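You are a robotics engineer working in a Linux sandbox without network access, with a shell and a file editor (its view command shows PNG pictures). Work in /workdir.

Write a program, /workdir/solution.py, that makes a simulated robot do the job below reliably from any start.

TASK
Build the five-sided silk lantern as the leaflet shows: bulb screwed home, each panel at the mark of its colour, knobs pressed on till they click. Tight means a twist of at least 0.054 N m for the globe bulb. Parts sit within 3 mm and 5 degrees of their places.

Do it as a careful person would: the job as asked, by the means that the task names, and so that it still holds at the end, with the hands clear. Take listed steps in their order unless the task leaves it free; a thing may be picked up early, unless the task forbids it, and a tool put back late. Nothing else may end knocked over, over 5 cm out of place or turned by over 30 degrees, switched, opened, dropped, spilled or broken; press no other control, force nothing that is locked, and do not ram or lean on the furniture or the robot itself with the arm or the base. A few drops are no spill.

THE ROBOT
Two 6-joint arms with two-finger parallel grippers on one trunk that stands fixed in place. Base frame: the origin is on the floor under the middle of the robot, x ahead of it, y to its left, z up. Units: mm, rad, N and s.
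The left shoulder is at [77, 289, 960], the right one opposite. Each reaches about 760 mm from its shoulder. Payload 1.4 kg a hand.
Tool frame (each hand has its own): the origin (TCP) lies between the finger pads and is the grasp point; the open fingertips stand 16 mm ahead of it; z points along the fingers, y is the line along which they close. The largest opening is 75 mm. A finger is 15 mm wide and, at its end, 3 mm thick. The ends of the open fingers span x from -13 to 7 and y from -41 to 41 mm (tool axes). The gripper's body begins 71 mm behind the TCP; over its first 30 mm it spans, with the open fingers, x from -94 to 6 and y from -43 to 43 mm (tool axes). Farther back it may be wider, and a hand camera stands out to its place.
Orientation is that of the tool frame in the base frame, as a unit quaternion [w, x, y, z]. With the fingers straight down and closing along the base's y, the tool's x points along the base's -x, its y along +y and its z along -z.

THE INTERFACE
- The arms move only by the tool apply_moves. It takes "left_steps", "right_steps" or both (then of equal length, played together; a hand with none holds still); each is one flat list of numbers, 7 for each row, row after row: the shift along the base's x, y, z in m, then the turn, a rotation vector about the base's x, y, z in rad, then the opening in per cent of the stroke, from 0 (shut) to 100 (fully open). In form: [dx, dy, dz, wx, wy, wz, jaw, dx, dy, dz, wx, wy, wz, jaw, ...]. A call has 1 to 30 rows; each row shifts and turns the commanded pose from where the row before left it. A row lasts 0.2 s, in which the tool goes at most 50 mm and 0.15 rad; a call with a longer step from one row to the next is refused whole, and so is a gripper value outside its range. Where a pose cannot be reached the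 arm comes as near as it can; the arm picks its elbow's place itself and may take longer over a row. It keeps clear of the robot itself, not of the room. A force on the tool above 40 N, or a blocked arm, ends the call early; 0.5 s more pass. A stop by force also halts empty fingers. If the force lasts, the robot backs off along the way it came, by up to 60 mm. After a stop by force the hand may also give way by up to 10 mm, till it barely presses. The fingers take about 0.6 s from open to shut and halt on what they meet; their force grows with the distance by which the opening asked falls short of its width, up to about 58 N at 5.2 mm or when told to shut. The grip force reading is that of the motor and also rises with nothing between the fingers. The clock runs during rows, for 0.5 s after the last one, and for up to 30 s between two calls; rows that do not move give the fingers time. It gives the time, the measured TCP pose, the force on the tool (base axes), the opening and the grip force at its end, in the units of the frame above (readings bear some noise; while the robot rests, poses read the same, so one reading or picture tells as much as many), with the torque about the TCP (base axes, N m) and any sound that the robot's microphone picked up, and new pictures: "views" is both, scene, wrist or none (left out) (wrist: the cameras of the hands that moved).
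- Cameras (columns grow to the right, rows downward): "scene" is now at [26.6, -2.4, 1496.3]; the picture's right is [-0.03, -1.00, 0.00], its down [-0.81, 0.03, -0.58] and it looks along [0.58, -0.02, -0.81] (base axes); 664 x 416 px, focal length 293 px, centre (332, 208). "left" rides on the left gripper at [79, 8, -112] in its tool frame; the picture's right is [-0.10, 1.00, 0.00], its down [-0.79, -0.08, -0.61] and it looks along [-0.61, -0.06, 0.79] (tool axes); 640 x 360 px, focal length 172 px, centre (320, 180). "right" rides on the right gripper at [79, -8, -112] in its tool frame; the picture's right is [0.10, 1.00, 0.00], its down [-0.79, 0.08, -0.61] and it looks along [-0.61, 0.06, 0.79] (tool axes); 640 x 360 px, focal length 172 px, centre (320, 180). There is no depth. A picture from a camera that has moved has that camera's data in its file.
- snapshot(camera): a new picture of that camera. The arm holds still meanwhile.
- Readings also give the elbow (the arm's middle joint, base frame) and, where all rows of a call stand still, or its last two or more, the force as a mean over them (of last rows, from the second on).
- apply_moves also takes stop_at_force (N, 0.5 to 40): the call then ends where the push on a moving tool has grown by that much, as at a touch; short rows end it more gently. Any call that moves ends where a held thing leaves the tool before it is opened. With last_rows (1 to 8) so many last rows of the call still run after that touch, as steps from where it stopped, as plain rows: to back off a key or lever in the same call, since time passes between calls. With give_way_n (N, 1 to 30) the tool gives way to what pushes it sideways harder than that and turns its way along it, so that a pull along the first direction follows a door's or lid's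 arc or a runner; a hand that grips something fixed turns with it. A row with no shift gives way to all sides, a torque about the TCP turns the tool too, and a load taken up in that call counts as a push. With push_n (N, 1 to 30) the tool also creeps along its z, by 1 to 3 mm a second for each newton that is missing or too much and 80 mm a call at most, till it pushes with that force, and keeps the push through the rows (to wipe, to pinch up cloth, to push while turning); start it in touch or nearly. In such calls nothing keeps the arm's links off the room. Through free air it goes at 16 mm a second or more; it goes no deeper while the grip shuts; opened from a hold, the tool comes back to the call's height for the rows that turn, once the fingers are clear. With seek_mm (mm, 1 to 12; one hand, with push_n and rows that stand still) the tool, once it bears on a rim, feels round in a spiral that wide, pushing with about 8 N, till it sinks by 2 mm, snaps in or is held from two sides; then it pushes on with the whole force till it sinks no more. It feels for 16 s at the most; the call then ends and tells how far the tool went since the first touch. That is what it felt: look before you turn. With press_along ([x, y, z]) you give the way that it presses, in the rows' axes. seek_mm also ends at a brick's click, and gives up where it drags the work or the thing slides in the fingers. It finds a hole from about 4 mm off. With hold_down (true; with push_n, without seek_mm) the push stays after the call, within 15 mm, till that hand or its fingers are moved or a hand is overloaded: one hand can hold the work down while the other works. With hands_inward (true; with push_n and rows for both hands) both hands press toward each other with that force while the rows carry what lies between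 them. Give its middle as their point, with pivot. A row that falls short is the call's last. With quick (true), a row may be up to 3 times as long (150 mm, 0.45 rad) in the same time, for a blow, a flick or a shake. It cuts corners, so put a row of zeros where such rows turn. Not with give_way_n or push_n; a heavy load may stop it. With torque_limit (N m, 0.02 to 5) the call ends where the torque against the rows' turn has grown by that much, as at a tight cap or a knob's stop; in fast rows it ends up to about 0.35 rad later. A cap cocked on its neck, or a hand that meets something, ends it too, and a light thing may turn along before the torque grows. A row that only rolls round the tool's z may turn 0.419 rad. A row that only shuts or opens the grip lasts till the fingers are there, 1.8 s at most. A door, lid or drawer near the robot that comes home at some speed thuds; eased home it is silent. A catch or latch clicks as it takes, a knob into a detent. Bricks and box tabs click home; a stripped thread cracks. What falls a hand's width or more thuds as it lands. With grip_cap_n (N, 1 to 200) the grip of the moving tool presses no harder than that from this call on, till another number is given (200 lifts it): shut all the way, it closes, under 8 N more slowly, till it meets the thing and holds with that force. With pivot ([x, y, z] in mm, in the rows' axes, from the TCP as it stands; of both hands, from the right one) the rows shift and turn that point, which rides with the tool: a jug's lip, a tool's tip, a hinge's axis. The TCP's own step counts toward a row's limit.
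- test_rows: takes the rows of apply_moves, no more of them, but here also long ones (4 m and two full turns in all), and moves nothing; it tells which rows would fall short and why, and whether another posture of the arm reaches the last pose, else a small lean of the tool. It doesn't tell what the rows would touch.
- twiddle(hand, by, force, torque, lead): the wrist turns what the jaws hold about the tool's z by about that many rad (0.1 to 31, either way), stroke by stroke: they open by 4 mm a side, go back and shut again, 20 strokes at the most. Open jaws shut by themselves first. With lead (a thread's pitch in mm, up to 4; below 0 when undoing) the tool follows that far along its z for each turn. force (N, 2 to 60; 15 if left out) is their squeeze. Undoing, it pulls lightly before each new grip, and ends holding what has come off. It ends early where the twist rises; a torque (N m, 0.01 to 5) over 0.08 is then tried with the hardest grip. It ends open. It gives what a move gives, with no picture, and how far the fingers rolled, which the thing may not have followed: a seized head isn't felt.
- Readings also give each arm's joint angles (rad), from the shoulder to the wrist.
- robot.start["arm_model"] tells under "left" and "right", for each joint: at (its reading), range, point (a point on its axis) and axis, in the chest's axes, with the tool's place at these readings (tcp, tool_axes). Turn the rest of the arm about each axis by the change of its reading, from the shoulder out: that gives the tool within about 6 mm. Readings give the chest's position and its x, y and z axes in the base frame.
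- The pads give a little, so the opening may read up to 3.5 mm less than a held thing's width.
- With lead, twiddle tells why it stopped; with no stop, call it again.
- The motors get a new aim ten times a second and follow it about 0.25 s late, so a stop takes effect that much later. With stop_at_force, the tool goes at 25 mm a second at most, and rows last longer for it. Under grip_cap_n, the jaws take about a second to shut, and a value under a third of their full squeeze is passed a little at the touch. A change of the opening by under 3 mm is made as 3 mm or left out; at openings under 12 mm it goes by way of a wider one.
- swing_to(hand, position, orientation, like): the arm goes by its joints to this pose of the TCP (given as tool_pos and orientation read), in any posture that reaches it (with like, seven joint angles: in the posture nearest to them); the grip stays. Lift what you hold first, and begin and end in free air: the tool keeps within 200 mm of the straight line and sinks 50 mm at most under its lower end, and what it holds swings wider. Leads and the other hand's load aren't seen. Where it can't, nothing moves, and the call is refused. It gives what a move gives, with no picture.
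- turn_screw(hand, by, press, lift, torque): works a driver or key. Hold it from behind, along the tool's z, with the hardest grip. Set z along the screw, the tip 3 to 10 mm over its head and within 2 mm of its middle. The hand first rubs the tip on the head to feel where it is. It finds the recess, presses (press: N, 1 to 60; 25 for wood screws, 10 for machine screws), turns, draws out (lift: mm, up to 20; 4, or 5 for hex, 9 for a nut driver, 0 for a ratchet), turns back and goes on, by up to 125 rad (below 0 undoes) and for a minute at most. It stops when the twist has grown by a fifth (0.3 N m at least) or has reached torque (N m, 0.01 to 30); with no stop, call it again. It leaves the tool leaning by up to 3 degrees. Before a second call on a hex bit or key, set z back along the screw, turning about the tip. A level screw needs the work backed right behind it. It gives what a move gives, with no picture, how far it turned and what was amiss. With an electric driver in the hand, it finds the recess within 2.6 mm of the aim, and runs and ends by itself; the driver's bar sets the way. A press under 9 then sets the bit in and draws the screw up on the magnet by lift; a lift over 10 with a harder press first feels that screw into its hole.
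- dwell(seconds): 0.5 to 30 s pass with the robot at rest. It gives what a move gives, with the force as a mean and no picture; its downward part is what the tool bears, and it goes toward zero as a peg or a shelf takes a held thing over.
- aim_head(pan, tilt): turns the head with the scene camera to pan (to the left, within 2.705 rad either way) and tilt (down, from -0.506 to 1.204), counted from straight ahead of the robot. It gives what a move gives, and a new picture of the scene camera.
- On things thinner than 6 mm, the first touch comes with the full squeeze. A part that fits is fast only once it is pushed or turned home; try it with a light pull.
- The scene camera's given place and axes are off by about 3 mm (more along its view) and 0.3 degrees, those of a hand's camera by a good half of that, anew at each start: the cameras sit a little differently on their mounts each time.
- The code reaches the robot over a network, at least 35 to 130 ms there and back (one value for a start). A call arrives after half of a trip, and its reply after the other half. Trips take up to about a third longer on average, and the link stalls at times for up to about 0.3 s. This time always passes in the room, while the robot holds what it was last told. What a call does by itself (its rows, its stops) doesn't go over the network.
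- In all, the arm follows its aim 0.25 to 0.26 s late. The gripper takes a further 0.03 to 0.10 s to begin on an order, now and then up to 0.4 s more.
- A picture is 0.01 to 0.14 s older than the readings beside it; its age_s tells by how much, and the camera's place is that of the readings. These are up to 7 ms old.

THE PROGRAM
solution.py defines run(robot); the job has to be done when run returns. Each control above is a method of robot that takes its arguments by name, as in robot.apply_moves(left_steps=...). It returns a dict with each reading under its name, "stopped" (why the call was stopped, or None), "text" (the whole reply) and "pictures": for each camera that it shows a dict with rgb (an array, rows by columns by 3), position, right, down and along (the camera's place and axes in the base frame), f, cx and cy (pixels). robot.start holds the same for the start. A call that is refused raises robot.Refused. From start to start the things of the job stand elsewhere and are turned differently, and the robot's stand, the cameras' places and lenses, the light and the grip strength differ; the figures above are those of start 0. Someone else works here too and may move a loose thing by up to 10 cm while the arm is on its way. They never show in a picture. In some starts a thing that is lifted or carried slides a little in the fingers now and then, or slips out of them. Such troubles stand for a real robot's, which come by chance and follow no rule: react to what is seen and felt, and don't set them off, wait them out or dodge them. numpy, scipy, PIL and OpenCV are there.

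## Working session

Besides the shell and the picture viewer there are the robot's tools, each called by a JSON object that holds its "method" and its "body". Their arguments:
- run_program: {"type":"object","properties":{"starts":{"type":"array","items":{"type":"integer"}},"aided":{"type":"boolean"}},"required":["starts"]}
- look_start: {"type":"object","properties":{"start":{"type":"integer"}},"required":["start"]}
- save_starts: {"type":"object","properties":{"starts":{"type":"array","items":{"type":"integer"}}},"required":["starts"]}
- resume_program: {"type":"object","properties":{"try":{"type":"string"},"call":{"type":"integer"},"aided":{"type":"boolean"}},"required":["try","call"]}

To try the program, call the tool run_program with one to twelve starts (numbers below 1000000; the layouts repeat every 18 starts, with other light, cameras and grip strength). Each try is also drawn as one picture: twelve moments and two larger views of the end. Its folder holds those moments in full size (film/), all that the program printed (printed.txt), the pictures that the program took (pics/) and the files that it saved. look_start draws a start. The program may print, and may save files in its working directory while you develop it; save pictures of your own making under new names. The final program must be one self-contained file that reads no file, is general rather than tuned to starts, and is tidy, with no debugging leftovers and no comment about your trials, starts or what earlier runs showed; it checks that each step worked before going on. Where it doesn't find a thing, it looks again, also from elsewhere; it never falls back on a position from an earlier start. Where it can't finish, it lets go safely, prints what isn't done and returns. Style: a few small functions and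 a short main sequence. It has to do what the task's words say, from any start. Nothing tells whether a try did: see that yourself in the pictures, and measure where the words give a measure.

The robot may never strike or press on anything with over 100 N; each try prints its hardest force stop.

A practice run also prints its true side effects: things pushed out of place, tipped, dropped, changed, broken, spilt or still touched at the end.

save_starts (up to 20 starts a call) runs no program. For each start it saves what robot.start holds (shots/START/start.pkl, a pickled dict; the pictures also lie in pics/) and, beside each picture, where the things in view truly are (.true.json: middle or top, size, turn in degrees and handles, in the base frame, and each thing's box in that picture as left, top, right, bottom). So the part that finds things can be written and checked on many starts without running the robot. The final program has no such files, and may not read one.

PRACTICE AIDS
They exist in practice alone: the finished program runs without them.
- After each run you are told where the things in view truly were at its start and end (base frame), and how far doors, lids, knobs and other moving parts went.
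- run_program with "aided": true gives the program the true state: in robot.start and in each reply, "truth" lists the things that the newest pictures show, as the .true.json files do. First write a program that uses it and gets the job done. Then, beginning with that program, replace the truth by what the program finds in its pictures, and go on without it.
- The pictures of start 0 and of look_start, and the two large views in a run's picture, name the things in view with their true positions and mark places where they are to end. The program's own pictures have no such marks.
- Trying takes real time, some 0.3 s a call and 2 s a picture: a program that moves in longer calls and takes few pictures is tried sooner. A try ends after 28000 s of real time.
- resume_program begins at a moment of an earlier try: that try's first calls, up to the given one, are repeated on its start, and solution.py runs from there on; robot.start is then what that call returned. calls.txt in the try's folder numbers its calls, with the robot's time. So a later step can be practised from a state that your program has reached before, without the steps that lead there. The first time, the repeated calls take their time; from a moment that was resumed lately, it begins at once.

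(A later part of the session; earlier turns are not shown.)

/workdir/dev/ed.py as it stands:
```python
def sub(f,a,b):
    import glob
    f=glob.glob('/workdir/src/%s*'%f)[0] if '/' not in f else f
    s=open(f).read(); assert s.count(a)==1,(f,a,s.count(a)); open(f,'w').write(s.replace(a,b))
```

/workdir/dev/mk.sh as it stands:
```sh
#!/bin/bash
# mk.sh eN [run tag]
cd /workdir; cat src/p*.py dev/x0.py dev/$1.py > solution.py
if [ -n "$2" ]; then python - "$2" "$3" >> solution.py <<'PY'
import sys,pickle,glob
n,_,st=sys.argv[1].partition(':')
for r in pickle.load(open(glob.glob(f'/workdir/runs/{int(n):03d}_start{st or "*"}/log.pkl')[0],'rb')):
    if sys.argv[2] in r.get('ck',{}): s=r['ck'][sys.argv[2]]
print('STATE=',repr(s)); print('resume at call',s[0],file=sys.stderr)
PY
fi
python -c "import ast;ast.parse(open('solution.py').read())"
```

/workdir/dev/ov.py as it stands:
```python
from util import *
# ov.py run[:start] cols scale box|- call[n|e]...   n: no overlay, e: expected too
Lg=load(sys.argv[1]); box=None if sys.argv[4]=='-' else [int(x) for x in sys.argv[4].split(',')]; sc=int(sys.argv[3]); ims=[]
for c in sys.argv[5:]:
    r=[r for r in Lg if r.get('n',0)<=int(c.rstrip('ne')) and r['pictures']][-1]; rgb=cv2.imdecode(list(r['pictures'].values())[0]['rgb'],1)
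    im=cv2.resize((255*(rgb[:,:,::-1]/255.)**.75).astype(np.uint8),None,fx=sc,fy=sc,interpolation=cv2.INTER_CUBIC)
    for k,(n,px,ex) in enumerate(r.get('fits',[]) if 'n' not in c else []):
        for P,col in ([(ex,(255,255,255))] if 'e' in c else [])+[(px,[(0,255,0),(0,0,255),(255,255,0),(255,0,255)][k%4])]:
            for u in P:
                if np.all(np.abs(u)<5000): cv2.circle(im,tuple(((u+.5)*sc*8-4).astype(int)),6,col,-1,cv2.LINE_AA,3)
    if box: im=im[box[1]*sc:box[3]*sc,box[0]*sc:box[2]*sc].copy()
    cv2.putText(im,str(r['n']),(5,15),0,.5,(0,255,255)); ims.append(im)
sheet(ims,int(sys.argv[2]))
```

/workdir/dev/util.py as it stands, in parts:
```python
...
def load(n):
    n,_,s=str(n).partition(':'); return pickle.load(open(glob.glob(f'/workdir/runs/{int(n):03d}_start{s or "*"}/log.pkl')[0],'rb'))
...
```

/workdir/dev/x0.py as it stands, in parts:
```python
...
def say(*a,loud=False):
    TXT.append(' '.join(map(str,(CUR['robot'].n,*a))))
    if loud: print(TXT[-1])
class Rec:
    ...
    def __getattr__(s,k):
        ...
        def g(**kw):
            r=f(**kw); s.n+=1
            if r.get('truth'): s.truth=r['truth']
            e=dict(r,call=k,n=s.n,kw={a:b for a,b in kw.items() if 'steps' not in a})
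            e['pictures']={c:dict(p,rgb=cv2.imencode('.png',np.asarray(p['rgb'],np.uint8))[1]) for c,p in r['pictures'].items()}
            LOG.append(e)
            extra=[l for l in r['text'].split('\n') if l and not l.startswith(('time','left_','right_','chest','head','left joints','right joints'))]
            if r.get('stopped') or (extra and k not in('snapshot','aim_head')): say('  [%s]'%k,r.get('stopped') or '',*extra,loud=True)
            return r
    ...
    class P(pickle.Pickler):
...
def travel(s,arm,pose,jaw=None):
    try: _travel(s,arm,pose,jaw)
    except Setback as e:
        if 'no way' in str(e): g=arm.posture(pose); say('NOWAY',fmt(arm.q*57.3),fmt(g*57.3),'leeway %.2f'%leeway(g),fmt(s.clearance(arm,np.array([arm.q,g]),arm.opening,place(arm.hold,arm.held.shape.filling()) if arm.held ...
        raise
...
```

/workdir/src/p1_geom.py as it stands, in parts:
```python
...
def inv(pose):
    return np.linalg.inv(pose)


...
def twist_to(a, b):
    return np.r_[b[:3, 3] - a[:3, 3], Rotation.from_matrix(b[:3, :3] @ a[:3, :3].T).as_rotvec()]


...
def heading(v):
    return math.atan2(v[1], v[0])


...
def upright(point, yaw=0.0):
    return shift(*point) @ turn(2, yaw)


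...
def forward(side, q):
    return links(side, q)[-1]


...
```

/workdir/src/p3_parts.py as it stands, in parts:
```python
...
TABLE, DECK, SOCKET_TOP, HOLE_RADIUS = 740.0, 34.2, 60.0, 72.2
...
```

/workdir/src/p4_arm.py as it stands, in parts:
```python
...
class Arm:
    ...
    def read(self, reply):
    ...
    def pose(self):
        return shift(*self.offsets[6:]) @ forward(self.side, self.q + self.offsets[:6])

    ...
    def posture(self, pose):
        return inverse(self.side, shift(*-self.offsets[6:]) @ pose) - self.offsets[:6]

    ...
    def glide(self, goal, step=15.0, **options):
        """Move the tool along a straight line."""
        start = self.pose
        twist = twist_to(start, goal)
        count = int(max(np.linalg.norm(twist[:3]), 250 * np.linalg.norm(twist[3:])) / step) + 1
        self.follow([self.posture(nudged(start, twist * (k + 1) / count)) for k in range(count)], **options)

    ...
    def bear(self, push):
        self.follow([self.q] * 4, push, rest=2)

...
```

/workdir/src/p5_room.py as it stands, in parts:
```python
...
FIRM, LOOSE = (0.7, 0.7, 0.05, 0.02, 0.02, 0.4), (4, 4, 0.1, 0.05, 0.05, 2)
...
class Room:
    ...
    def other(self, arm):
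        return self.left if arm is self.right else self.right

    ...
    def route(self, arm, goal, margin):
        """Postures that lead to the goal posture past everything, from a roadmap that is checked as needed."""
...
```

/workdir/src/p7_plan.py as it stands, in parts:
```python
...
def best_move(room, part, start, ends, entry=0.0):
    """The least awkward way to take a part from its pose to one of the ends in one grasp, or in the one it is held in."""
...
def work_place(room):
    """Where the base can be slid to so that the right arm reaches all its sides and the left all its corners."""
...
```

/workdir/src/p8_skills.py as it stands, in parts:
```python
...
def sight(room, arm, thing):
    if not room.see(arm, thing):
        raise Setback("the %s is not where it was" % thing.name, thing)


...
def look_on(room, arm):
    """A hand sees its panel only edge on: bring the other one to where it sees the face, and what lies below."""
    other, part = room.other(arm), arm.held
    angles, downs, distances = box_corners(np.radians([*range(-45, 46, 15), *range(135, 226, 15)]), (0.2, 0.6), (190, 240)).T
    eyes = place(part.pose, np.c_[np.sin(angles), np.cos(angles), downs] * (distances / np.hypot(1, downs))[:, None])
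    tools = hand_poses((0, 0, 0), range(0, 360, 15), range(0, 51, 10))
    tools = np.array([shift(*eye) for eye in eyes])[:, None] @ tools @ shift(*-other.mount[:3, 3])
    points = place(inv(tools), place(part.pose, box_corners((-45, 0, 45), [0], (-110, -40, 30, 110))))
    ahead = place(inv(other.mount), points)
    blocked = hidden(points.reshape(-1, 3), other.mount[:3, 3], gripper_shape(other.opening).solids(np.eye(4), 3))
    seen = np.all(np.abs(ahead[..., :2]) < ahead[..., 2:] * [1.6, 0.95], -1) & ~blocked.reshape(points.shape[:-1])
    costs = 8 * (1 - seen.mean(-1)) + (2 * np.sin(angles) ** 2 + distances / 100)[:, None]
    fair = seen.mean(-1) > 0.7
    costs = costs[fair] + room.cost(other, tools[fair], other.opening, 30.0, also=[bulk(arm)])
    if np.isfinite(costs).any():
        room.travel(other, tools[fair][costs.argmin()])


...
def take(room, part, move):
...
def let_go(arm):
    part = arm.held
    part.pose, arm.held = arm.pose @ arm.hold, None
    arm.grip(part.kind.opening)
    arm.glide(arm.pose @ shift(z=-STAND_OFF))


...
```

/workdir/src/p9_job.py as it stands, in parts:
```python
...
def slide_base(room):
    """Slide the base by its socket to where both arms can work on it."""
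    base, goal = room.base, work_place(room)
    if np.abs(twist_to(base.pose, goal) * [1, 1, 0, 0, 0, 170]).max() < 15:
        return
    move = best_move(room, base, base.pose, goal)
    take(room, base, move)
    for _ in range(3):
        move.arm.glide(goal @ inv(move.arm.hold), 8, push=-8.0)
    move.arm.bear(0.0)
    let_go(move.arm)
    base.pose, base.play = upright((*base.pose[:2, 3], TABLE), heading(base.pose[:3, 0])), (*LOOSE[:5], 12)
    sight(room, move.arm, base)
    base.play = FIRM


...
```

```bash
cd /workdir/dev; cat > a58.py <<'E'
from util import *
for run in sys.argv[1:]:
    L=load(run); txt=open(glob.glob('/workdir/runs/%03d_start%s/say.txt'%(int(run.split(':')[0]),run.split(':')[1]))[0]).read().split('\n')
    i=[k for k,l in enumerate(txt) if 'TAKE base' in l]
    if not i: print(run,'no slide'); continue
    j=[k for k,l in enumerate(txt) if 'CHECKPOINT s1' in l][0]
    n0=int([l for l in txt[i[0]:j] if 'gripped' in l][0].split()[0]); n1=int(txt[j].split()[0])
    print(run,[l for l in txt[i[0]:j] if 'see base' in l][-1])
    for r in L:
        if n0<=r.get('n',0)<=n1-3 and 'follow' in r:
            f=r['follow']; a=f['arm']; P=forward(1 if a=='left' else -1,f['q']); print('  ',r['n'],a,P[:3,3].round(1),'yaw %.1f'%math.degrees(heading(P[:3,1])),'F',f['force'].round(1),'T',np.round(r[a+'_wrist_torque'],2),'push',f['push'],r[a+'_opening'],r[a+'_grip_force'])
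E
python a58.py 34:1 34:2 34:6
```

```text
34:1 27     r see base 270/0.91 [-2.1 0.1 0.8 0.2 0.1 -5.6] 
   21 right [ 371.8 -120.5  794.9] yaw -164.7 F [ 6.   0.3 -7. ] T [-0.13  0.17  0.26] push -8.0 31.0 53.4
   22 right [ 370.7 -120.7  795.3] yaw -165.1 F [ 5.4 -0.8 -7.4] T [-0.01  0.07  0.15] push -8.0 30.9 54.0
   23 right [ 368.6 -120.3  795.6] yaw -165.3 F [ 6.  -0.2 -8.5] T [-0.07  0.19  0.07] push -8.0 30.7 53.5
   24 right [ 369.6 -119.9  795.2] yaw -165.3 F [ 4.2  1.4 -0.9] T [-0.18  0.24  0.03] push 0.0 30.7 53.6
34:2 25     r see base 286/0.97 [-2.5 1.1 0.5 0.3 -0.0 18.2] 
   19 right [ 364.5 -168.   798.7] yaw 164.6 F [ 6.1 -2.8 -4.6] T [-0.02  0.2   0.17] push -8.0 30.2 49.1
   20 right [ 364.1 -168.3  798.6] yaw 164.7 F [ 8.1 -3.6 -1.7] T [0.11 0.31 0.11] push -8.0 30.2 48.9
   21 right [ 363.3 -167.9  798.9] yaw 164.6 F [ 6.4 -3.6 -4.4] T [0.01 0.14 0.06] push -8.0 30.2 49.1
   22 right [ 364.7 -167.8  798.5] yaw 164.6 F [ 3.8 -0.   0.4] T [0.03 0.3  0.07] push 0.0 30.2 48.6
34:6 25     r see base 266/0.89 [0.8 0.4 0.4 0.1 -0.1 -2.3] 
   19 right [ 331.7 -122.6  801.4] yaw -177.1 F [-2.8 -0.8 -5.8] T [-0.05  0.01  0.42] push -8.0 30.1 57.1
   20 right [ 331.7 -122.5  801.2] yaw -177.2 F [-0.6  0.1 -1.6] T [-0.01  0.11  0.54] push -8.0 30.1 57.2
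   21 right [ 331.7 -122.4  801. ] yaw -177.2 F [-1.6 -0.4 -0.6] T [-0.02 -0.05  0.52] push -8.0 30.1 57.1
   22 right [ 331.1 -121.8  799.8] yaw -177.1 F [-1.   0.5  4.9] T [-0.01 -0.01  0.28] push 0.0 30.1 57.1
```

```bash
cd /workdir/dev; cat > /tmp/e.py <<'E'
from ed import sub
sub('p8','''    other, part = room.other(arm), arm.held
    angles,''','''    other, part = room.other(arm), arm.held
    part.pose = arm.pose @ arm.hold
    angles,''')
sub('p8','''    if np.isfinite(costs).any():
        room.travel(other, tools[fair][costs.argmin()])
''','''    for k in costs.argsort()[:min(3, np.isfinite(costs).sum())]:
        if room.route(other, other.posture(tools[fair][k]), 16.0) is not None:
            return room.travel(other, tools[fair][k])
''')
sub('p9','''    base, goal = room.base, work_place(room)
    if np.abs(twist_to(base.pose, goal) * [1, 1, 0, 0, 0, 170]).max() < 15:
        return
    move = best_move(room, base, base.pose, goal)
    take(room, base, move)
    for _ in range(3):
        move.arm.glide(goal @ inv(move.arm.hold), 8, push=-8.0)
    move.arm.bear(0.0)
    let_go(move.arm)
    base.pose, base.play = upright((*base.pose[:2, 3], TABLE), heading(base.pose[:3, 0])), (*LOOSE[:5], 12)
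    sight(room, move.arm, base)
    base.play = FIRM
''','''    base = room.base
    for _ in range(4):
        goal = work_place(room)
        if np.abs(twist_to(base.pose, goal) * [1, 1, 0, 0, 0, 130]).max() < 15:
            return
        move = best_move(room, base, base.pose, goal)
        take(room, base, move)
        for _ in range(2):
            move.arm.glide(goal @ inv(move.arm.hold), 8, push=-6.0)
        move.arm.bear(0.0)
        let_go(move.arm)
        base.pose, base.play = upright((*base.pose[:2, 3], TABLE), heading(base.pose[:3, 0])), (*LOOSE[:5], 12)
        sight(room, move.arm, base)
        base.play = FIRM
''')
sub('/workdir/dev/x0.py',"'left joints','right joints'))]","'left joints','right joints','stops so far'))]")
E
python /tmp/e.py 2>&1 || PYTHONPATH=. python /tmp/e.py; cd ..; dev/mk.sh e17
```

```text
Traceback (most recent call last):
  File "/tmp/e.py", line 1, in <module>
    from ed import sub
ModuleNotFoundError: No module named 'ed'
```

{"method": "run_program", "body": {"starts": [1,2,6], "aided": true}}

```text
start 1: the program ran to its end; ended at 859 s after 505 calls; force stops 0; side effects: ln panel0 is still touched; picture: runs/035_start1/film.png
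truly, at the start (base frame, mm): lantern base middle [378.0, -112.0, 770.0], turned 84.0 degrees; grooved post middle [456.0, -280.0, 816.0], turned 172.0 degrees; blue silk panel middle [306.0, -347.0, 801.0], turned 12.0 degrees; grooved post middle [449.0, -324.0, 816.0], turned 172.0 degrees; red silk panel middle [322.0, -422.0, 801.0], turned 12.0 degrees; grooved post middle [442.0, -369.0, 816.0], turned 172.0 degrees; yellow silk panel middle [299.0, -316.0, 801.0], turned 12.0 degrees; grooved post middle [436.0, -413.0, 816.0], turned 172.0 degrees; green silk panel middle [314.0, -387.0, 801.0], turned 12.0 degrees; grooved post middle [429.0, -458.0, 816.0], turned 172.0 degrees; purple silk panel middle [329.0, -453.0, 801.0], turned 12.0 degrees; five-sided crown ring middle [386.0, 137.0, 745.0], turned -102.0 degrees; globe bulb middle [391.0, 316.0, 756.0], turned 115.0 degrees; brass ball knob middle [189.0, -122.0, 750.0], turned -76.0 degrees; brass ball knob middle [241.0, 152.0, 750.0], turned -52.0 degrees; brass ball knob middle [236.0, 61.0, 750.0], turned -118.0 degrees
truly, at the end (base frame, mm): lantern base middle [359.0, -109.0, 770.0], turned 72.0 degrees; grooved post middle [438.0, -90.0, 832.0], turned 19.0 degrees; blue silk panel middle [251.0, -503.0, 1032.0], turned -2.0 degrees; grooved post middle [369.0, -40.0, 832.0], turned 91.0 degrees; red silk panel middle [323.0, -423.0, 801.0], turned 13.0 degrees; grooved post middle [411.0, -170.0, 832.0], turned -54.0 degrees; yellow silk panel middle [425.0, -131.0, 829.0], turned 72.0 degrees; grooved post middle [301.0, -90.0, 832.0], turned 162.0 degrees; green silk panel middle [315.0, -388.0, 801.0], turned 13.0 degrees; grooved post middle [327.0, -171.0, 832.0], turned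 -126.0 degrees; purple silk panel middle [330.0, -452.0, 801.0], turned 13.0 degrees; five-sided crown ring middle [386.0, 137.0, 745.0], turned -102.0 degrees; globe bulb middle [369.0, -112.0, 818.0], turned 78.0 degrees; brass ball knob middle [189.0, -122.0, 750.0], turned -76.0 degrees; brass ball knob middle [241.0, 152.0, 750.0], turned -52.0 degrees; brass ball knob middle [236.0, 61.0, 750.0], turned -118.0 degrees
Trying again, as the blue panel slipped
Trying again, as the base is not where it was
Trying again, as the base is not where it was
505   [apply_moves]  right hand out of reach, approached as far as the arm can: row 9 (row 9: joint 4 at its end (1 is at the shoulder); short by 9.0 mm and 0.017 rad)
505 SETBACK the right arm was stopped: out of reach ['persist', 'set_panel', 'build_in', 'bring', 'lift', 'glide', 'follow', 'follow', 'play']

start 2: the program ran to its end; ended at 782 s after 455 calls; force stops 0; side effects: ln panel0 is still touched; picture: runs/035_start2/film.png
truly, at the start (base frame, mm): lantern base middle [385.0, -187.0, 770.0], turned -173.0 degrees; grooved post middle [513.0, -349.0, 816.0], turned 180.0 degrees; blue silk panel middle [376.0, -417.0, 801.0], turned 1.0 degrees; grooved post middle [513.0, -394.0, 816.0], turned 180.0 degrees; red silk panel middle [377.0, -494.0, 801.0], turned 1.0 degrees; grooved post middle [512.0, -439.0, 816.0], turned 180.0 degrees; yellow silk panel middle [375.0, -386.0, 801.0], turned 1.0 degrees; grooved post middle [512.0, -484.0, 816.0], turned 180.0 degrees; green silk panel middle [376.0, -458.0, 801.0], turned 1.0 degrees; grooved post middle [512.0, -529.0, 816.0], turned 180.0 degrees; purple silk panel middle [378.0, -525.0, 801.0], turned 1.0 degrees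; five-sided crown ring middle [462.0, 75.0, 745.0], turned -90.0 degrees; globe bulb middle [445.0, 250.0, 756.0], turned 75.0 degrees; brass ball knob middle [333.0, 23.0, 750.0], turned 107.0 degrees; brass ball knob middle [319.0, -32.0, 750.0], turned -75.0 degrees; brass ball knob middle [276.0, 38.0, 750.0], turned -139.0 degrees
truly, at the end (base frame, mm): lantern base middle [357.0, -172.0, 770.0], turned 171.0 degrees; grooved post middle [409.0, -112.0, 832.0], turned 45.0 degrees; blue silk panel middle [381.0, -215.0, 944.0], turned 27.0 degrees; grooved post middle [422.0, -195.0, 832.0], turned -28.0 degrees; red silk panel middle [377.0, -494.0, 801.0], turned 1.0 degrees; grooved post middle [326.0, -98.0, 832.0], turned 117.0 degrees; yellow silk panel middle [367.0, -105.0, 829.0], turned -9.0 degrees; grooved post middle [346.0, -234.0, 832.0], turned -99.0 degrees; green silk panel middle [377.0, -458.0, 801.0], turned 1.0 degrees; grooved post middle [287.0, -173.0, 832.0], turned -171.0 degrees; purple silk panel middle [378.0, -525.0, 801.0], turned 1.0 degrees; five-sided crown ring middle [462.0, 75.0, 745.0], turned -90.0 degrees; globe bulb middle [358.0, -162.0, 818.0], turned 161.0 degrees; brass ball knob middle [333.0, 23.0, 750.0], turned 107.0 degrees; brass ball knob middle [319.0, -32.0, 750.0], turned -75.0 degrees; brass ball knob middle [276.0, 38.0, 750.0], turned -139.0 degrees
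Trying again, as the base is not where it was
Trying again, as the base is not where it was
Trying again, as the base is not where it was
455 SETBACK the base is not where it was ['persist', 'set_panel', 'build_in', 'bring', 'put', 'enter', 'take_aim', 'sight']

start 6: the program ran to its end; ended at 916 s after 541 calls; force stops 1, the hardest at 40 N; side effects: ln panel0 is still touched; picture: runs/035_start6/film.png
truly, at the start (base frame, mm): lantern base middle [321.0, -136.0, 770.0], turned 111.0 degrees; grooved post middle [449.0, -342.0, 816.0], turned 172.0 degrees; blue silk panel middle [309.0, -394.0, 801.0], turned -7.0 degrees; grooved post middle [442.0, -386.0, 816.0], turned 172.0 degrees; red silk panel middle [300.0, -470.0, 801.0], turned -7.0 degrees; grooved post middle [436.0, -431.0, 816.0], turned 172.0 degrees; yellow silk panel middle [313.0, -362.0, 801.0], turned -7.0 degrees; grooved post middle [430.0, -476.0, 816.0], turned 172.0 degrees; green silk panel middle [304.0, -434.0, 801.0], turned -7.0 degrees; grooved post middle [424.0, -520.0, 816.0], turned 172.0 degrees; purple silk panel middle [297.0, -501.0, 801.0], turned -7.0 degrees; five-sided crown ring middle [420.0, 119.0, 745.0], turned -88.0 degrees; globe bulb middle [292.0, 283.0, 757.0], turned 178.0 degrees; brass ball knob middle [221.0, 34.0, 750.0], turned 27.0 degrees; brass ball knob middle [264.0, 59.0, 750.0], turned -60.0 degrees; brass ball knob middle [206.0, 137.0, 750.0], turned 35.0 degrees
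truly, at the end (base frame, mm): lantern base middle [322.0, -129.0, 770.0], turned 97.0 degrees; grooved post middle [385.0, -79.0, 832.0], turned 42.0 degrees; blue silk panel middle [288.0, -167.0, 830.0], turned -47.0 degrees; grooved post middle [395.0, -163.0, 832.0], turned -29.0 degrees; red silk panel middle [301.0, -470.0, 801.0], turned -6.0 degrees; grooved post middle [302.0, -63.0, 832.0], turned 115.0 degrees; yellow silk panel middle [390.0, -121.0, 829.0], turned 96.0 degrees; grooved post middle [317.0, -199.0, 832.0], turned -101.0 degrees; green silk panel middle [305.0, -435.0, 801.0], turned -6.0 degrees; grooved post middle [260.0, -136.0, 832.0], turned -173.0 degrees; purple silk panel middle [298.0, -501.0, 801.0], turned -6.0 degrees; five-sided crown ring middle [420.0, 119.0, 745.0], turned -88.0 degrees; globe bulb middle [332.0, -128.0, 818.0], turned 119.0 degrees; brass ball knob middle [221.0, 34.0, 750.0], turned 27.0 degrees; brass ball knob middle [264.0, 59.0, 750.0], turned -60.0 degrees; brass ball knob middle [206.0, 137.0, 750.0], turned 35.0 degrees
Trying again, as the base is not where it was
Trying again, as the blue panel is not where it was
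Trying again, as the blue panel is not where it was
Trying again, as the blue panel is not where it was
541   [apply_moves] stopped in row 1 (right hand): the force on the tool passed its limit at 40 N (the readings are from after the stop); the commanded pose is now the measured one stopped in row 1 (right hand): the force on the tool passed its limit at 40 N (the readings are from after the stop); the commanded pose is now the measured one
541 SETBACK the right arm was stopped: stopped in row 1 (right hand): the force on the tool passed its limit at 40 N (the readings are from after the stop); the commanded pose is now the measured one ['persist', 'set_panel', 'build_in', 'bring', 'take', 'grip', 'play']
```

```bash
cd /workdir; sed -n '/CHECKPOINT s9/,$p' runs/035_start1/say.txt | cut -c1-200 | head -150
```

```text
365 CHECKPOINT s9
365 ['green', 'purple', 'blue', 'red', 'yellow'] ['yellow panel', 'blue panel', 'green panel', 'red panel', 'purple panel']
365 TAKE yellow panel right cost 0.5 lean 20 20 [294.9 -316.6 746.8]
367     r see panel rack 261/0.72 [3.2 -3.3 -1.7 -0.4 1.0 -0.7] 
367     r see yellow panel 48/0.62 [-1.5 2.2 0.0 3.4 0.7 -1.1] 
369     r see panel rack 292/0.79 [0.5 -0.9 -0.1 -0.1 0.3 -0.2] 
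369     r see yellow panel 43/0.59 [-4.2 -0.3 -0.1 -0.1 -0.0 0.9] 
375   gripped 3.0 [-4.0 0.0 1.0 0.0 -1.5 0.0] F [-0.2 0.3 0.5]
378   witness at [-2.3 238.4 47.2] lean 49
379     l see base 399/0.73 [1.9 4.6 -2.1 0.9 -0.0 -0.3] 
380     r see base 673/0.77 [4.9 1.9 3.2 0.9 -0.8 -1.7] 
380     r held yellow panel 97/0.56 [-1.5 0.6 5.8 -0.4 0.4 -0.7] 
385    glide [0.3 -1.4 116.8 0.5 0.2 -0.1] F [1.7 -1.7 0.2] o 3.0
386     l see base 287/0.53 [-0.6 0.4 -0.0 -0.0 0.0 0.2] 
387     r see base 674/0.78 [-0.4 -0.1 0.5 0.1 0.0 -0.1] 
387     r held yellow panel 99/0.59 [1.7 0.1 1.2 -0.2 -0.0 -0.1] 
394    settle [-0.8 0.4 115.4 0.7 0.5 -0.1] F [0.7 -0.7 0.4] o 3.0
395    dip [-1.4 0.8 111.1 1.3 1.0 -0.1] F [-2.2 2.7 1.7] o 3.0
397    dip [-1.8 2.3 95.9 3.2 2.4 -0.1] F [-0.8 1.1 -0.9] o 3.0
398    glide [-0.5 -0.1 65.5 0.5 0.3 -0.1] F [1.4 -0.7 -0.1] o 3.0
399    glide [0.5 -1.4 38.0 0.0 0.1 -0.1] F [-0.3 -0.2 0.5] o 3.0
400    glide [0.9 -1.0 10.3 0.0 -0.1 -0.1] F [-0.3 -0.5 1.4] o 3.0
401    glide [1.0 -1.0 0.9 0.1 -0.0 -0.1] F [0.9 -0.6 -0.3] o 3.0
402    bear [0.9 -1.0 0.1 0.2 0.0 -0.1] F [-1.0 1.4 3.5] o 3.0
403    bear [1.3 -1.2 0.2 0.1 0.0 -0.0] F [-1.0 1.0 1.5] o 3.0
406     r see base 644/0.76 [1.5 1.4 -0.4 0.2 -0.1 -0.1] 
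406     r see yellow panel 13/0.65 [0.1 -0.1 -0.0 -0.0 0.2 -0.2] 
406    truth yellow [-59.4 0.5 89.0] y-90 t0;
407 CHECKPOINT s10
407 TAKE blue panel right cost 0.8 lean 30 30 [314.2 -353.7 746.9]
410     r see panel rack 234/0.64 [-3.5 2.2 -2.1 -0.3 0.9 1.3] 
410     r see blue panel 27/0.40 [0.7 0.1 0.0 -1.6 -0.4 0.2] BAD
412     r see panel rack 267/0.69 [-1.0 -0.1 -0.2 -0.1 0.2 -0.1] 
412     r see blue panel 27/0.40 [1.1 0.3 0.0 -1.3 -0.3 -0.3] BAD
414   gripped 3.0 [-1.7 0.0 -2.0 0.0 -0.7 0.0] F [0.1 -0.6 1.5]
417   witness at [147.8 145.8 123.5] lean 10
418     l see base 563/0.72 [0.4 -2.7 0.8 -0.3 -0.0 0.1] 
419     r see base 403/0.72 [0.7 -3.9 0.2 -0.1 -0.1 -1.2] 
419     r held blue panel 82/0.32 [0.3 1.5 -3.6 -1.6 -0.9 -2.6] BAD
419 SETBACK the blue panel slipped ['set_panel', 'build_in', 'bring', 'put', 'take_aim']
427   witness at [146.0 150.6 121.8] lean 10
428     l see base 542/0.74 [-0.6 -0.1 0.2 0.0 -0.1 0.3] 
429     r see base 396/0.70 [-1.9 1.1 1.1 0.1 0.1 0.1] 
429     r held blue panel 72/0.41 [-1.1 1.1 -5.9 -1.8 -1.3 -1.8] BAD
431    glide [-0.1 -2.2 122.4 -0.3 -0.2 -0.1] F [-0.2 -2.2 0.7] o 3.0
432     l see base 315/0.43 [-0.9 -0.4 -0.1 -0.0 0.0 -0.1] BAD
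432 SETBACK the base is not where it was ['set_panel', 'build_in', 'bring', 'put', 'enter', 'take_aim', 'sight']
436    glide [0.2 -4.9 144.2 -0.2 -0.0 -0.2] F [-0.9 2.4 -1.4] o 3.0
440    glide [-365.9 166.6 240.0 5.7 18.8 -108.3] F [0.9 1.7 -1.7] o 3.0
442   witness at [145.0 145.7 123.1] lean 19
443     l see base 586/0.73 [3.1 3.9 -0.8 0.1 0.1 -0.0] 
444     r see base 406/0.65 [4.3 3.9 -0.7 0.3 -0.1 -0.1] 
444     r held blue panel 77/0.46 [0.0 1.3 2.7 -0.3 -0.9 -0.2] BAD
448    settle [-1.6 1.5 140.3 -0.2 0.1 -0.2] F [-0.1 -0.2 -0.6] o 3.0
449    glide [-1.1 -1.7 119.1 0.3 0.2 -0.1] F [0.3 0.6 -0.3] o 3.0
450     l see base 405/0.50 [-1.0 0.0 0.1 -0.0 0.0 -0.1] 
451     r see base 441/0.74 [0.7 1.1 -0.3 0.0 -0.0 0.3] 
451     r held blue panel 89/0.55 [-1.4 -0.1 5.8 0.1 -2.5 0.5] 
454    settle [0.7 -0.3 113.3 0.3 -0.5 -0.2] F [-1.3 0.9 1.3] o 3.0
455    dip [1.1 -2.2 113.5 0.7 -0.4 -0.2] F [-0.1 1.8 4.3] o 3.0
456    dip [2.5 -5.0 113.5 1.2 -0.5 -0.2] F [-1.1 1.8 6.0] o 3.0
459    dip [2.6 -4.9 113.1 1.0 -0.4 -0.5] F [0.3 -0.2 0.5] o 3.0
466    settle [-0.8 2.0 113.4 2.0 0.3 0.1] F [0.8 0.4 -0.0] o 3.0
467    dip [-1.2 1.7 110.8 2.9 0.6 0.1] F [0.9 2.8 3.3] o 3.0
468    dip [-1.2 1.8 110.6 3.8 0.7 0.1] F [0.3 2.5 5.7] o 3.0
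471    dip [-0.5 1.1 115.5 3.2 0.2 0.2] F [-0.7 -0.1 -0.7] o 3.0
478    settle [-0.3 0.5 116.4 3.1 0.2 -0.0] F [-0.3 -0.1 -0.7] o 3.0
480    dip [-1.1 1.7 111.6 4.8 0.6 -0.1] F [-0.2 2.3 3.8] o 3.0
481    dip [-1.3 1.2 111.5 5.5 0.8 -0.1] F [-0.3 1.7 5.9] o 3.0
484    dip [-0.7 0.7 114.7 5.2 0.6 -0.0] F [0.0 -1.2 -1.3] o 3.0
491    settle [-0.0 0.0 115.5 5.0 0.5 -0.0] F [-0.4 -0.7 0.2] o 3.0
492    dip [0.8 -0.8 114.5 5.6 0.5 0.0] F [-0.8 2.4 4.8] o 3.0
493    dip [1.0 -0.7 114.3 6.2 0.5 -0.0] F [-0.8 1.3 6.0] o 3.0
495    dip [0.6 -1.5 113.6 5.8 1.0 -0.3] F [0.6 -0.3 -1.1] o 3.0
496    glide [0.4 -2.3 122.6 -0.3 -0.3 -0.0] F [0.5 -2.0 1.1] o 3.0
497     l see base 155/0.20 [-0.3 0.1 0.0 -0.0 0.0 0.1] BAD
497 SETBACK the base is not where it was ['set_panel', 'build_in', 'bring', 'put', 'enter', 'take_aim', 'sight']
501    glide [0.3 -5.1 144.0 -0.5 -0.2 0.1] F [-0.4 1.8 -1.2] o 3.0
505   [apply_moves]  right hand out of reach, approached as far as the arm can: row 9 (row 9: joint 4 at its end (1 is at the shoulder); short by 9.0 mm and 0.017 rad)
505 SETBACK the right arm was stopped: out of reach ['persist', 'set_panel', 'build_in', 'bring', 'lift', 'glide', 'follow', 'follow', 'play']
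```

```bash
cd /workdir; sed -n '/CHECKPOINT s9/,$p' runs/035_start2/say.txt | cut -c1-200 | head -75; echo;  sed -n '/CHECKPOINT s9/,$p' runs/035_start6/say.txt | cut -c1-200 | head -120
```

```text
354 CHECKPOINT s9
354 ['red', 'yellow', 'green', 'purple', 'blue'] ['yellow panel', 'blue panel', 'green panel', 'red panel', 'purple panel']
354 TAKE yellow panel right cost 0.4 lean 20 20 [378.5 -382.4 746.3]
356     r see panel rack 274/0.72 [0.8 -0.1 1.1 -0.4 0.1 0.2] 
356     r see yellow panel 52/0.73 [0.9 0.4 -0.0 0.0 0.0 1.0] 
360     r see panel rack 266/0.70 [-1.0 -0.3 -0.7 -0.0 0.4 -0.2] 
360     r see yellow panel 46/0.67 [-3.7 -0.5 -0.1 -0.2 0.0 0.0] 
362   gripped 3.2 [-0.5 0.0 -1.1 0.0 0.1 0.0] F [-0.7 -0.4 1.8]
365   witness at [-56.8 194.3 122.9] lean 20
366     l see base 539/0.78 [-6.9 3.6 -4.2 0.2 0.1 0.5] 
367     r see base 602/0.79 [1.9 8.2 -2.3 1.3 -0.2 -0.2] 
367     r held yellow panel 100/0.62 [-3.7 0.7 0.9 -0.5 -0.2 0.2] 
371    glide [-2.9 -1.4 115.0 -0.4 0.4 0.1] F [0.8 0.9 0.3] o 3.2
372     l see base 520/0.75 [-2.2 0.5 -0.4 0.0 0.0 -0.3] 
373     r see base 621/0.77 [0.7 -2.0 0.7 -0.2 0.0 -0.5] 
373     r held yellow panel 78/0.50 [-0.4 0.2 -0.2 -0.1 -0.0 0.0] BAD
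379    settle [0.6 0.2 115.7 -0.0 -0.1 -0.1] F [0.9 0.8 -0.9] o 3.2
380    dip [-0.7 -0.5 110.5 -0.7 0.5 -0.1] F [0.0 0.4 0.7] o 3.2
382    dip [-2.1 -2.0 103.8 -1.5 1.3 -0.1] F [0.3 -0.2 0.8] o 3.2
383    glide [-2.0 -0.2 72.5 -0.1 0.3 -0.0] F [0.7 1.2 0.0] o 3.2
384    glide [-1.7 0.4 44.6 0.2 0.1 0.1] F [0.1 1.0 0.9] o 3.2
385    glide [-0.7 -0.1 15.4 0.1 -0.2 0.0] F [-0.5 0.0 0.7] o 3.2
386    glide [-1.2 0.9 1.9 0.2 -0.0 0.1] F [-0.7 0.5 7.0] o 3.2
387    bear [-1.4 1.1 1.7 0.3 0.0 0.2] F [0.2 0.4 9.7] o 3.2
388    bear [-1.2 1.3 1.9 0.3 -0.0 0.2] F [-0.9 -0.1 6.4] o 3.2
391     r see base 558/0.71 [0.6 1.8 0.5 0.1 0.0 0.0] 
391     r see yellow panel 12/0.60 [-0.1 -0.0 -0.0 0.2 -0.1 0.2] 
391    truth yellow [-57.6 -0.6 89.0] y90 t0;
392 CHECKPOINT s10
392 TAKE blue panel right cost 0.3 lean 11 10 [382.2 -418.9 746.4]
395     r see panel rack 257/0.67 [-4.8 -0.1 1.4 -0.4 0.1 0.8] 
395     r see blue panel 50/0.70 [0.5 1.4 -0.0 0.6 -0.0 1.5] 
398     r see panel rack 255/0.66 [-2.1 -2.7 -0.0 -0.2 0.2 -0.6] 
398     r see blue panel 47/0.68 [-2.0 0.8 -0.1 -0.0 0.0 0.4] 
402   gripped 3.2 [0.1 0.0 -1.5 0.0 0.2 0.0] F [-0.1 -0.0 1.2]
405   witness at [-5.3 238.7 46.4] lean 49
406     l see base 299/0.70 [1.6 4.1 -0.4 -0.1 -0.2 1.1] 
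407     r see base 625/0.75 [-0.4 -0.7 -2.7 0.2 0.3 -0.2] 
407     r held blue panel 93/0.63 [-0.9 0.7 1.3 -0.5 0.5 -0.2] 
409    glide [-4.0 1.4 116.9 0.2 0.5 -0.2] F [0.1 -0.5 0.7] o 3.2
410     l see base 126/0.30 [-0.6 -0.0 0.0 0.0 0.0 -0.1] BAD
410 SETBACK the base is not where it was ['set_panel', 'build_in', 'bring', 'put', 'enter', 'take_aim', 'sight']
414    glide [-5.9 1.7 134.4 0.2 0.7 -0.3] F [-0.8 0.1 -0.4] o 3.2
418    glide [-233.6 -245.3 230.2 -11.0 0.8 -27.0] F [-0.4 1.7 -2.0] o 3.2
420   witness at [110.5 202.3 46.7] lean 40
421     l see base 235/0.72 [3.2 -2.6 2.6 -0.5 -0.3 -0.2] 
422     r see base 652/0.77 [1.3 -0.4 1.0 0.0 -0.0 -0.4] 
422     r held blue panel 89/0.62 [-0.8 0.2 0.9 -0.0 0.0 -0.1] 
423    settle [-1.1 1.9 133.7 0.3 0.7 0.1] F [0.8 -0.5 -0.1] o 3.2
424    glide [-3.1 0.3 115.7 0.3 0.4 -0.0] F [1.5 -0.9 0.6] o 3.2
425     l see base 129/0.40 [-0.8 -0.0 -0.1 0.0 0.0 -0.0] BAD
425 SETBACK the base is not where it was ['set_panel', 'build_in', 'bring', 'put', 'enter', 'take_aim', 'sight']
429    glide [-4.2 -0.3 134.2 0.1 0.4 -0.1] F [-0.4 0.8 -0.0] o 3.2
433    glide [-235.0 -243.8 229.2 -11.0 1.0 -27.1] F [-0.5 1.6 -2.0] o 3.2
435   witness at [114.1 205.1 45.2] lean 49
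436     l see base 199/0.75 [-0.5 1.3 -1.2 0.2 0.0 -0.0] 
437     r see base 641/0.77 [-1.1 -0.0 -0.2 -0.1 0.1 0.0] 
437     r held blue panel 81/0.54 [0.1 -0.1 -0.8 0.0 -0.2 0.0] 
438    settle [0.2 1.4 137.1 0.4 -0.4 0.2] F [0.0 0.2 0.3] o 3.2
439    glide [-3.3 1.3 116.2 0.4 0.4 -0.1] F [0.6 0.5 1.2] o 3.2
440     l see base 104/0.39 [-0.9 -0.3 -0.1 -0.0 0.0 0.1] BAD
440 SETBACK the base is not where it was ['set_panel', 'build_in', 'bring', 'put', 'enter', 'take_aim', 'sight']
444    glide [-4.6 1.7 133.1 0.4 0.6 -0.1] F [-2.2 0.2 -1.8] o 3.2
448    glide [-234.3 -244.7 229.0 -11.2 0.8 -27.0] F [-0.6 2.1 -1.8] o 3.2
450   witness at [111.5 205.3 45.3] lean 39
451     l see base 240/0.75 [1.1 -0.6 0.4 0.0 -0.0 0.1] 
452     r see base 648/0.78 [0.3 -0.2 -0.2 -0.0 -0.0 0.1] 
452     r held blue panel 90/0.63 [-0.2 0.0 0.2 -0.0 0.0 -0.1] 
453    settle [-0.7 1.3 138.1 0.2 0.1 0.1] F [0.1 0.3 0.7] o 3.2
454    glide [-2.9 1.5 116.4 0.2 0.5 -0.0] F [2.1 -0.9 0.4] o 3.2
455     l see base 129/0.40 [-1.2 -0.2 -0.1 0.0 0.0 0.1] BAD
455 SETBACK the base is not where it was ['persist', 'set_panel', 'build_in', 'bring', 'put', 'enter', 'take_aim', 'sight']

359 CHECKPOINT s9
359 ['yellow', 'green', 'purple', 'blue', 'red'] ['yellow panel', 'blue panel', 'green panel', 'red panel', 'purple panel']
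359 TAKE yellow panel right cost 0.4 lean 10 10 [311.8 -368.3 745.0]
361     r see panel rack 278/0.75 [-1.6 2.4 2.1 -0.1 0.3 -0.7] 
361     r see yellow panel 48/0.72 [0.9 1.0 0.0 0.3 -0.0 0.9] 
364     r see panel rack 283/0.76 [-0.5 0.4 -0.7 0.1 0.3 -0.0] 
364     r see yellow panel 52/0.75 [-3.0 -0.1 -0.1 -0.4 0.0 0.4] 
370   gripped 3.1 [-0.5 0.0 -4.5 0.0 -0.4 0.0] F [0.7 -0.1 2.1]
373   witness at [166.2 168.9 48.3] lean 49
374     l see base 240/0.69 [7.0 6.6 -2.4 0.4 -0.6 0.8] 
375     r see base 623/0.66 [10.2 -1.9 -2.4 0.8 -0.8 -0.5] 
375     r held yellow panel 90/0.57 [-0.9 0.2 -0.8 -0.1 -0.3 -0.0] 
379    glide [0.0 0.4 113.6 0.6 0.2 -0.1] F [1.4 -2.2 0.8] o 3.1
380     l see base 100/0.29 [-1.1 -1.5 -0.0 0.0 0.0 0.1] BAD
380 SETBACK the base is not where it was ['set_panel', 'build_in', 'bring', 'put', 'enter', 'take_aim', 'sight']
384    glide [1.4 -1.2 133.8 0.0 -0.1 0.1] F [-0.8 1.4 -1.7] o 3.1
388    glide [-377.0 168.4 226.4 -4.5 6.7 -98.0] F [1.4 0.8 -2.2] o 3.1
390   witness at [166.6 172.0 44.0] lean 49
391     l see base 229/0.72 [-2.0 -1.5 1.4 -0.1 0.0 -0.4] 
392     r see base 605/0.67 [-1.8 -3.6 0.1 0.0 0.3 -0.4] 
392     r held yellow panel 102/0.63 [0.6 0.1 0.9 -0.1 -0.1 -0.1] 
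393    settle [-0.2 1.2 138.1 0.8 0.4 0.3] F [-0.6 1.4 -0.4] o 3.1
394    glide [-1.0 -0.3 113.3 0.6 0.3 -0.1] F [0.4 -2.0 1.0] o 3.1
395     l see base 188/0.59 [-0.5 0.2 0.0 0.1 0.0 -0.0] 
396     r see base 598/0.67 [-0.4 1.3 0.6 0.1 -0.0 0.2] 
396     r held yellow panel 91/0.61 [0.7 0.2 0.7 0.1 0.2 -0.9] 
400    settle [-0.4 -0.5 112.1 0.2 0.0 -0.1] F [0.1 -1.9 -0.8] o 3.1
401    dip [-0.9 0.6 106.5 1.0 0.4 0.0] F [-0.1 -0.1 -0.2] o 3.1
402    dip [-1.4 1.6 99.4 2.0 0.8 0.0] F [-0.5 0.7 0.5] o 3.1
403    glide [-1.5 -0.6 67.0 0.4 0.4 -0.1] F [0.1 -1.5 -0.2] o 3.1
404    glide [-0.9 -0.7 37.0 -0.3 -0.0 -0.0] F [-0.2 -0.1 -0.2] o 3.1
405    glide [-0.5 -0.6 6.7 -0.3 0.0 -0.1] F [-0.1 1.0 0.4] o 3.1
406    glide [0.1 -0.7 -0.5 -0.0 -0.0 0.0] F [0.4 -0.2 4.3] o 3.1
407    bear [0.1 -0.4 -1.0 -0.0 0.1 0.1] F [0.3 -0.5 9.2] o 3.1
408    bear [0.2 -0.7 -0.7 -0.1 0.1 0.1] F [-0.1 0.7 6.2] o 3.1
411     r see base 524/0.58 [1.8 0.8 0.3 -0.0 -0.4 -0.3] 
411     r see yellow panel 11/0.55 [0.1 -0.1 -0.0 -0.1 0.1 -0.3] 
411    truth yellow [-58.3 0.3 89.0] y-91 t0;
412 CHECKPOINT s10
412 TAKE blue panel right cost 0.3 lean 10 10 [308.9 -400.8 744.9]
415     r see panel rack 290/0.74 [-2.6 7.0 1.6 0.2 0.7 0.8] 
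415     r see blue panel 24/0.36 [3.2 -1.4 0.0 -1.9 0.1 0.4] BAD
418     r see panel rack 300/0.78 [-0.1 1.0 -0.6 0.2 0.5 0.2] 
418     r see blue panel 23/0.34 [-1.9 -0.1 -0.0 -1.4 0.1 -1.4] BAD
424   gripped 3.1 [-0.9 0.0 -4.9 0.0 -0.5 0.0] F [0.2 -0.3 1.2]
427   witness at [2.3 231.2 49.3] lean 50
428     l see base 290/0.75 [-3.2 -4.4 2.9 -0.6 0.6 -0.5] 
429     r see base 519/0.62 [1.1 10.6 -0.1 0.7 -0.2 -0.1] 
429     r held blue panel 58/0.39 [-1.0 0.2 -0.9 -0.1 -0.4 0.0] BAD
431    glide [1.4 -0.6 115.6 -0.3 0.1 -0.2] F [0.6 0.7 1.1] o 3.1
432     l see base 250/0.65 [-0.4 0.3 0.1 0.0 0.0 0.1] 
433     r see base 525/0.66 [1.5 -0.6 0.7 -0.1 -0.1 -0.2] 
433     r held blue panel 70/0.44 [0.6 0.0 -0.4 -0.0 0.1 -0.0] BAD
434    settle [0.4 1.1 114.6 0.3 0.2 -0.3] F [0.5 1.4 0.7] o 3.1
435    dip [-0.4 -0.0 108.6 -0.9 0.6 -0.3] F [0.2 0.2 0.8] o 3.1
436    dip [-1.0 -2.5 101.4 -2.5 1.0 -0.3] F [0.8 0.2 1.4] o 3.1
437    glide [0.5 0.4 70.2 0.0 0.2 -0.4] F [0.5 1.4 0.4] o 3.1
438    glide [-0.4 0.6 39.1 0.1 0.3 -0.2] F [-0.7 0.7 0.7] o 3.1
439    glide [-0.1 0.7 8.0 0.2 0.1 -0.1] F [-0.2 0.3 0.7] o 3.1
440    glide [-0.0 0.9 1.0 0.2 0.1 -0.1] F [-0.9 -0.1 8.6] o 3.1
441    bear [-0.5 0.5 0.5 0.2 0.2 0.2] F [-1.1 0.3 10.7] o 3.1
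442    bear [-0.4 1.1 0.8 0.2 0.2 0.4] F [-0.7 -0.3 9.2] o 3.1
445     r see base 505/0.60 [0.9 1.3 -0.8 -0.1 -0.2 -0.0] 
445     r see blue panel 9/0.45 [-0.0 -0.1 -0.0 0.1 -0.2 0.2] BAD
445 SETBACK the blue panel is not where it was ['set_panel', 'build_in', 'sight']
449 TAKE blue panel right cost 0.5 lean 10 10 [290.8 -165.5 772.9]
452     r see base 535/0.63 [-0.0 -0.3 -0.8 -0.1 -0.0 0.0] 
452     r see blue panel 11/0.55 [-0.1 -0.1 -0.0 0.4 -0.4 -0.2] 
455     r see base 517/0.63 [0.6 1.2 0.5 0.1 -0.1 0.1] 
455     r see blue panel 9/0.45 [0.0 0.0 0.0 -0.0 0.1 -0.0] BAD
458   gripped 3.1 [-0.0 0.0 -3.3 0.0 -0.1 0.0] F [0.0 -0.2 3.6]
461   witness at [-61.6 221.8 48.1] lean 39
462     l see base 456/0.69 [1.2 0.0 0.3 -0.0 0.1 0.2] 
463     r see base 530/0.63 [1.5 0.7 0.7 0.1 -0.2 0.2] 
463     r held blue panel 82/0.60 [-1.2 -0.7 -1.0 0.3 0.2 0.9] 
468    glide [0.9 -1.8 116.2 -0.3 0.1 -0.3] F [1.3 0.6 0.9] o 3.1
469     l see base 364/0.55 [-1.4 1.1 -0.1 0.0 0.0 -0.3] 
470     r see base 530/0.65 [-1.0 -4.3 -0.7 -0.4 0.2 -0.2] 
470     r held blue panel 82/0.59 [0.3 -0.8 1.4 0.3 -0.0 0.8] 
474    settle [0.7 0.9 115.3 0.5 -0.1 -0.0] F [0.4 -0.2 0.4] o 3.1
475    dip [0.1 -0.1 109.9 -0.6 0.2 -0.0] F [0.4 -0.6 2.7] o 3.1
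476    dip [0.7 0.3 109.6 -0.5 0.3 -0.2] F [-0.9 -0.7 7.0] o 3.1
477    dip [1.2 2.3 115.2 0.9 0.1 0.2] F [0.0 0.9 0.8] o 3.1
483    settle [0.5 0.9 115.6 0.9 -0.1 -0.0] F [0.8 0.6 0.3] o 3.1
484    dip [-0.1 -1.7 107.8 -0.9 0.4 0.0] F [-0.4 -0.4 0.5] o 3.1
485    dip [-0.1 -3.0 101.4 -2.3 0.6 -0.0] F [0.4 -0.5 0.0] o 3.1
486    glide [0.5 -0.3 69.8 0.1 -0.0 -0.1] F [0.4 1.1 0.7] o 3.1
487    glide [0.3 -0.0 39.2 0.2 0.0 -0.2] F [-0.8 -0.0 1.0] o 3.1
488    glide [0.4 0.3 6.6 0.0 -0.0 -0.2] F [-0.1 -0.3 0.2] o 3.1
489    glide [0.2 0.7 0.9 0.3 -0.0 0.3] F [-0.1 -0.4 8.5] o 3.1
490    bear [0.1 0.5 0.6 0.3 -0.0 0.3] F [0.2 -0.7 9.8] o 3.1
491    bear [0.0 0.9 0.9 0.3 -0.0 0.3] F [0.1 -0.1 8.3] o 3.1
494     r see base 498/0.62 [0.5 1.1 0.2 0.2 -0.1 0.2] 
494     r see blue panel 9/0.45 [-0.0 -0.0 -0.0 0.1 -0.1 -0.1] BAD
494 SETBACK the blue panel is not where it was ['set_panel', 'build_in', 'sight']
498 TAKE blue panel right cost 0.5 lean 10 10 [289.4 -164.4 772.9]
501     r see base 510/0.61 [-0.1 0.6 -0.6 0.1 0.2 0.0] 
501     r see blue panel 9/0.45 [-0.0 -0.0 -0.0 0.2 -0.2 0.0] BAD
503     r see base 479/0.59 [-0.2 -0.0 -0.1 0.0 0.1 -0.0] 
503     r see blue panel 10/0.50 [-0.0 -0.1 -0.0 0.1 -0.2 0.3] BAD
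507   gripped 3.1 [0.4 0.0 -3.4 0.0 0.0 0.0] F [0.0 0.0 1.8]
510   witness at [1.4 228.1 48.4] lean 49
511     l see base 281/0.74 [0.9 -2.1 -0.3 -0.0 -0.1 0.2] 
512     r see base 554/0.67 [0.9 0.8 0.8 0.1 -0.1 0.2] 
512     r held blue panel 66/0.44 [-0.2 -0.0 -0.5 0.0 0.4 0.1] BAD
514    glide [0.1 -0.5 115.8 0.1 0.2 -0.4] F [0.6 1.4 0.8] o 3.1
515     l see base 226/0.60 [-0.8 0.5 0.0 0.0 0.0 -0.3] 
516     r see base 560/0.69 [-1.3 -3.2 -0.6 -0.3 0.2 -0.0] 
516     r held blue panel 74/0.48 [0.2 -0.1 -1.1 -0.0 -0.1 0.1] BAD
517    settle [-0.3 1.2 116.9 0.3 0.1 0.5] F [0.1 0.5 1.1] o 3.1
518    dip [-0.7 -1.2 108.3 -1.6 0.5 0.6] F [0.4 0.6 0.8] o 3.1
519    dip [-1.3 -3.6 100.1 -3.5 1.0 0.5] F [0.2 -0.4 0.4] o 3.1
520    glide [0.0 0.5 69.2 0.1 0.1 0.2] F [0.9 1.1 0.2] o 3.1
521    glide [0.3 0.9 38.6 -0.0 0.1 0.1] F [0.1 -0.4 0.8] o 3.1
522    glide [-0.1 1.0 7.3 0.3 0.1 -0.1] F [0.4 -0.8 0.3] o 3.1
523    glide [-0.5 1.1 1.0 0.2 0.1 -0.0] F [0.3 -0.6 9.0] o 3.1
524    bear [-0.8 0.9 0.8 0.2 0.2 -0.1] F [0.2 0.6 10.1] o 3.1
525    bear [-0.8 1.3 0.8 0.2 0.2 -0.1] F [0.3 -0.4 8.2] o 3.1
528     r see base 509/0.61 [1.2 1.3 0.1 0.1 -0.2 -0.1] 
528     r see blue panel 10/0.50 [-0.1 -0.1 -0.0 0.3 -0.3 -0.1] BAD
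```

```bash
cd /workdir/dev; python ov.py 35:2 2 2 - 406 410 407 406n
```

```text
(no output)
```

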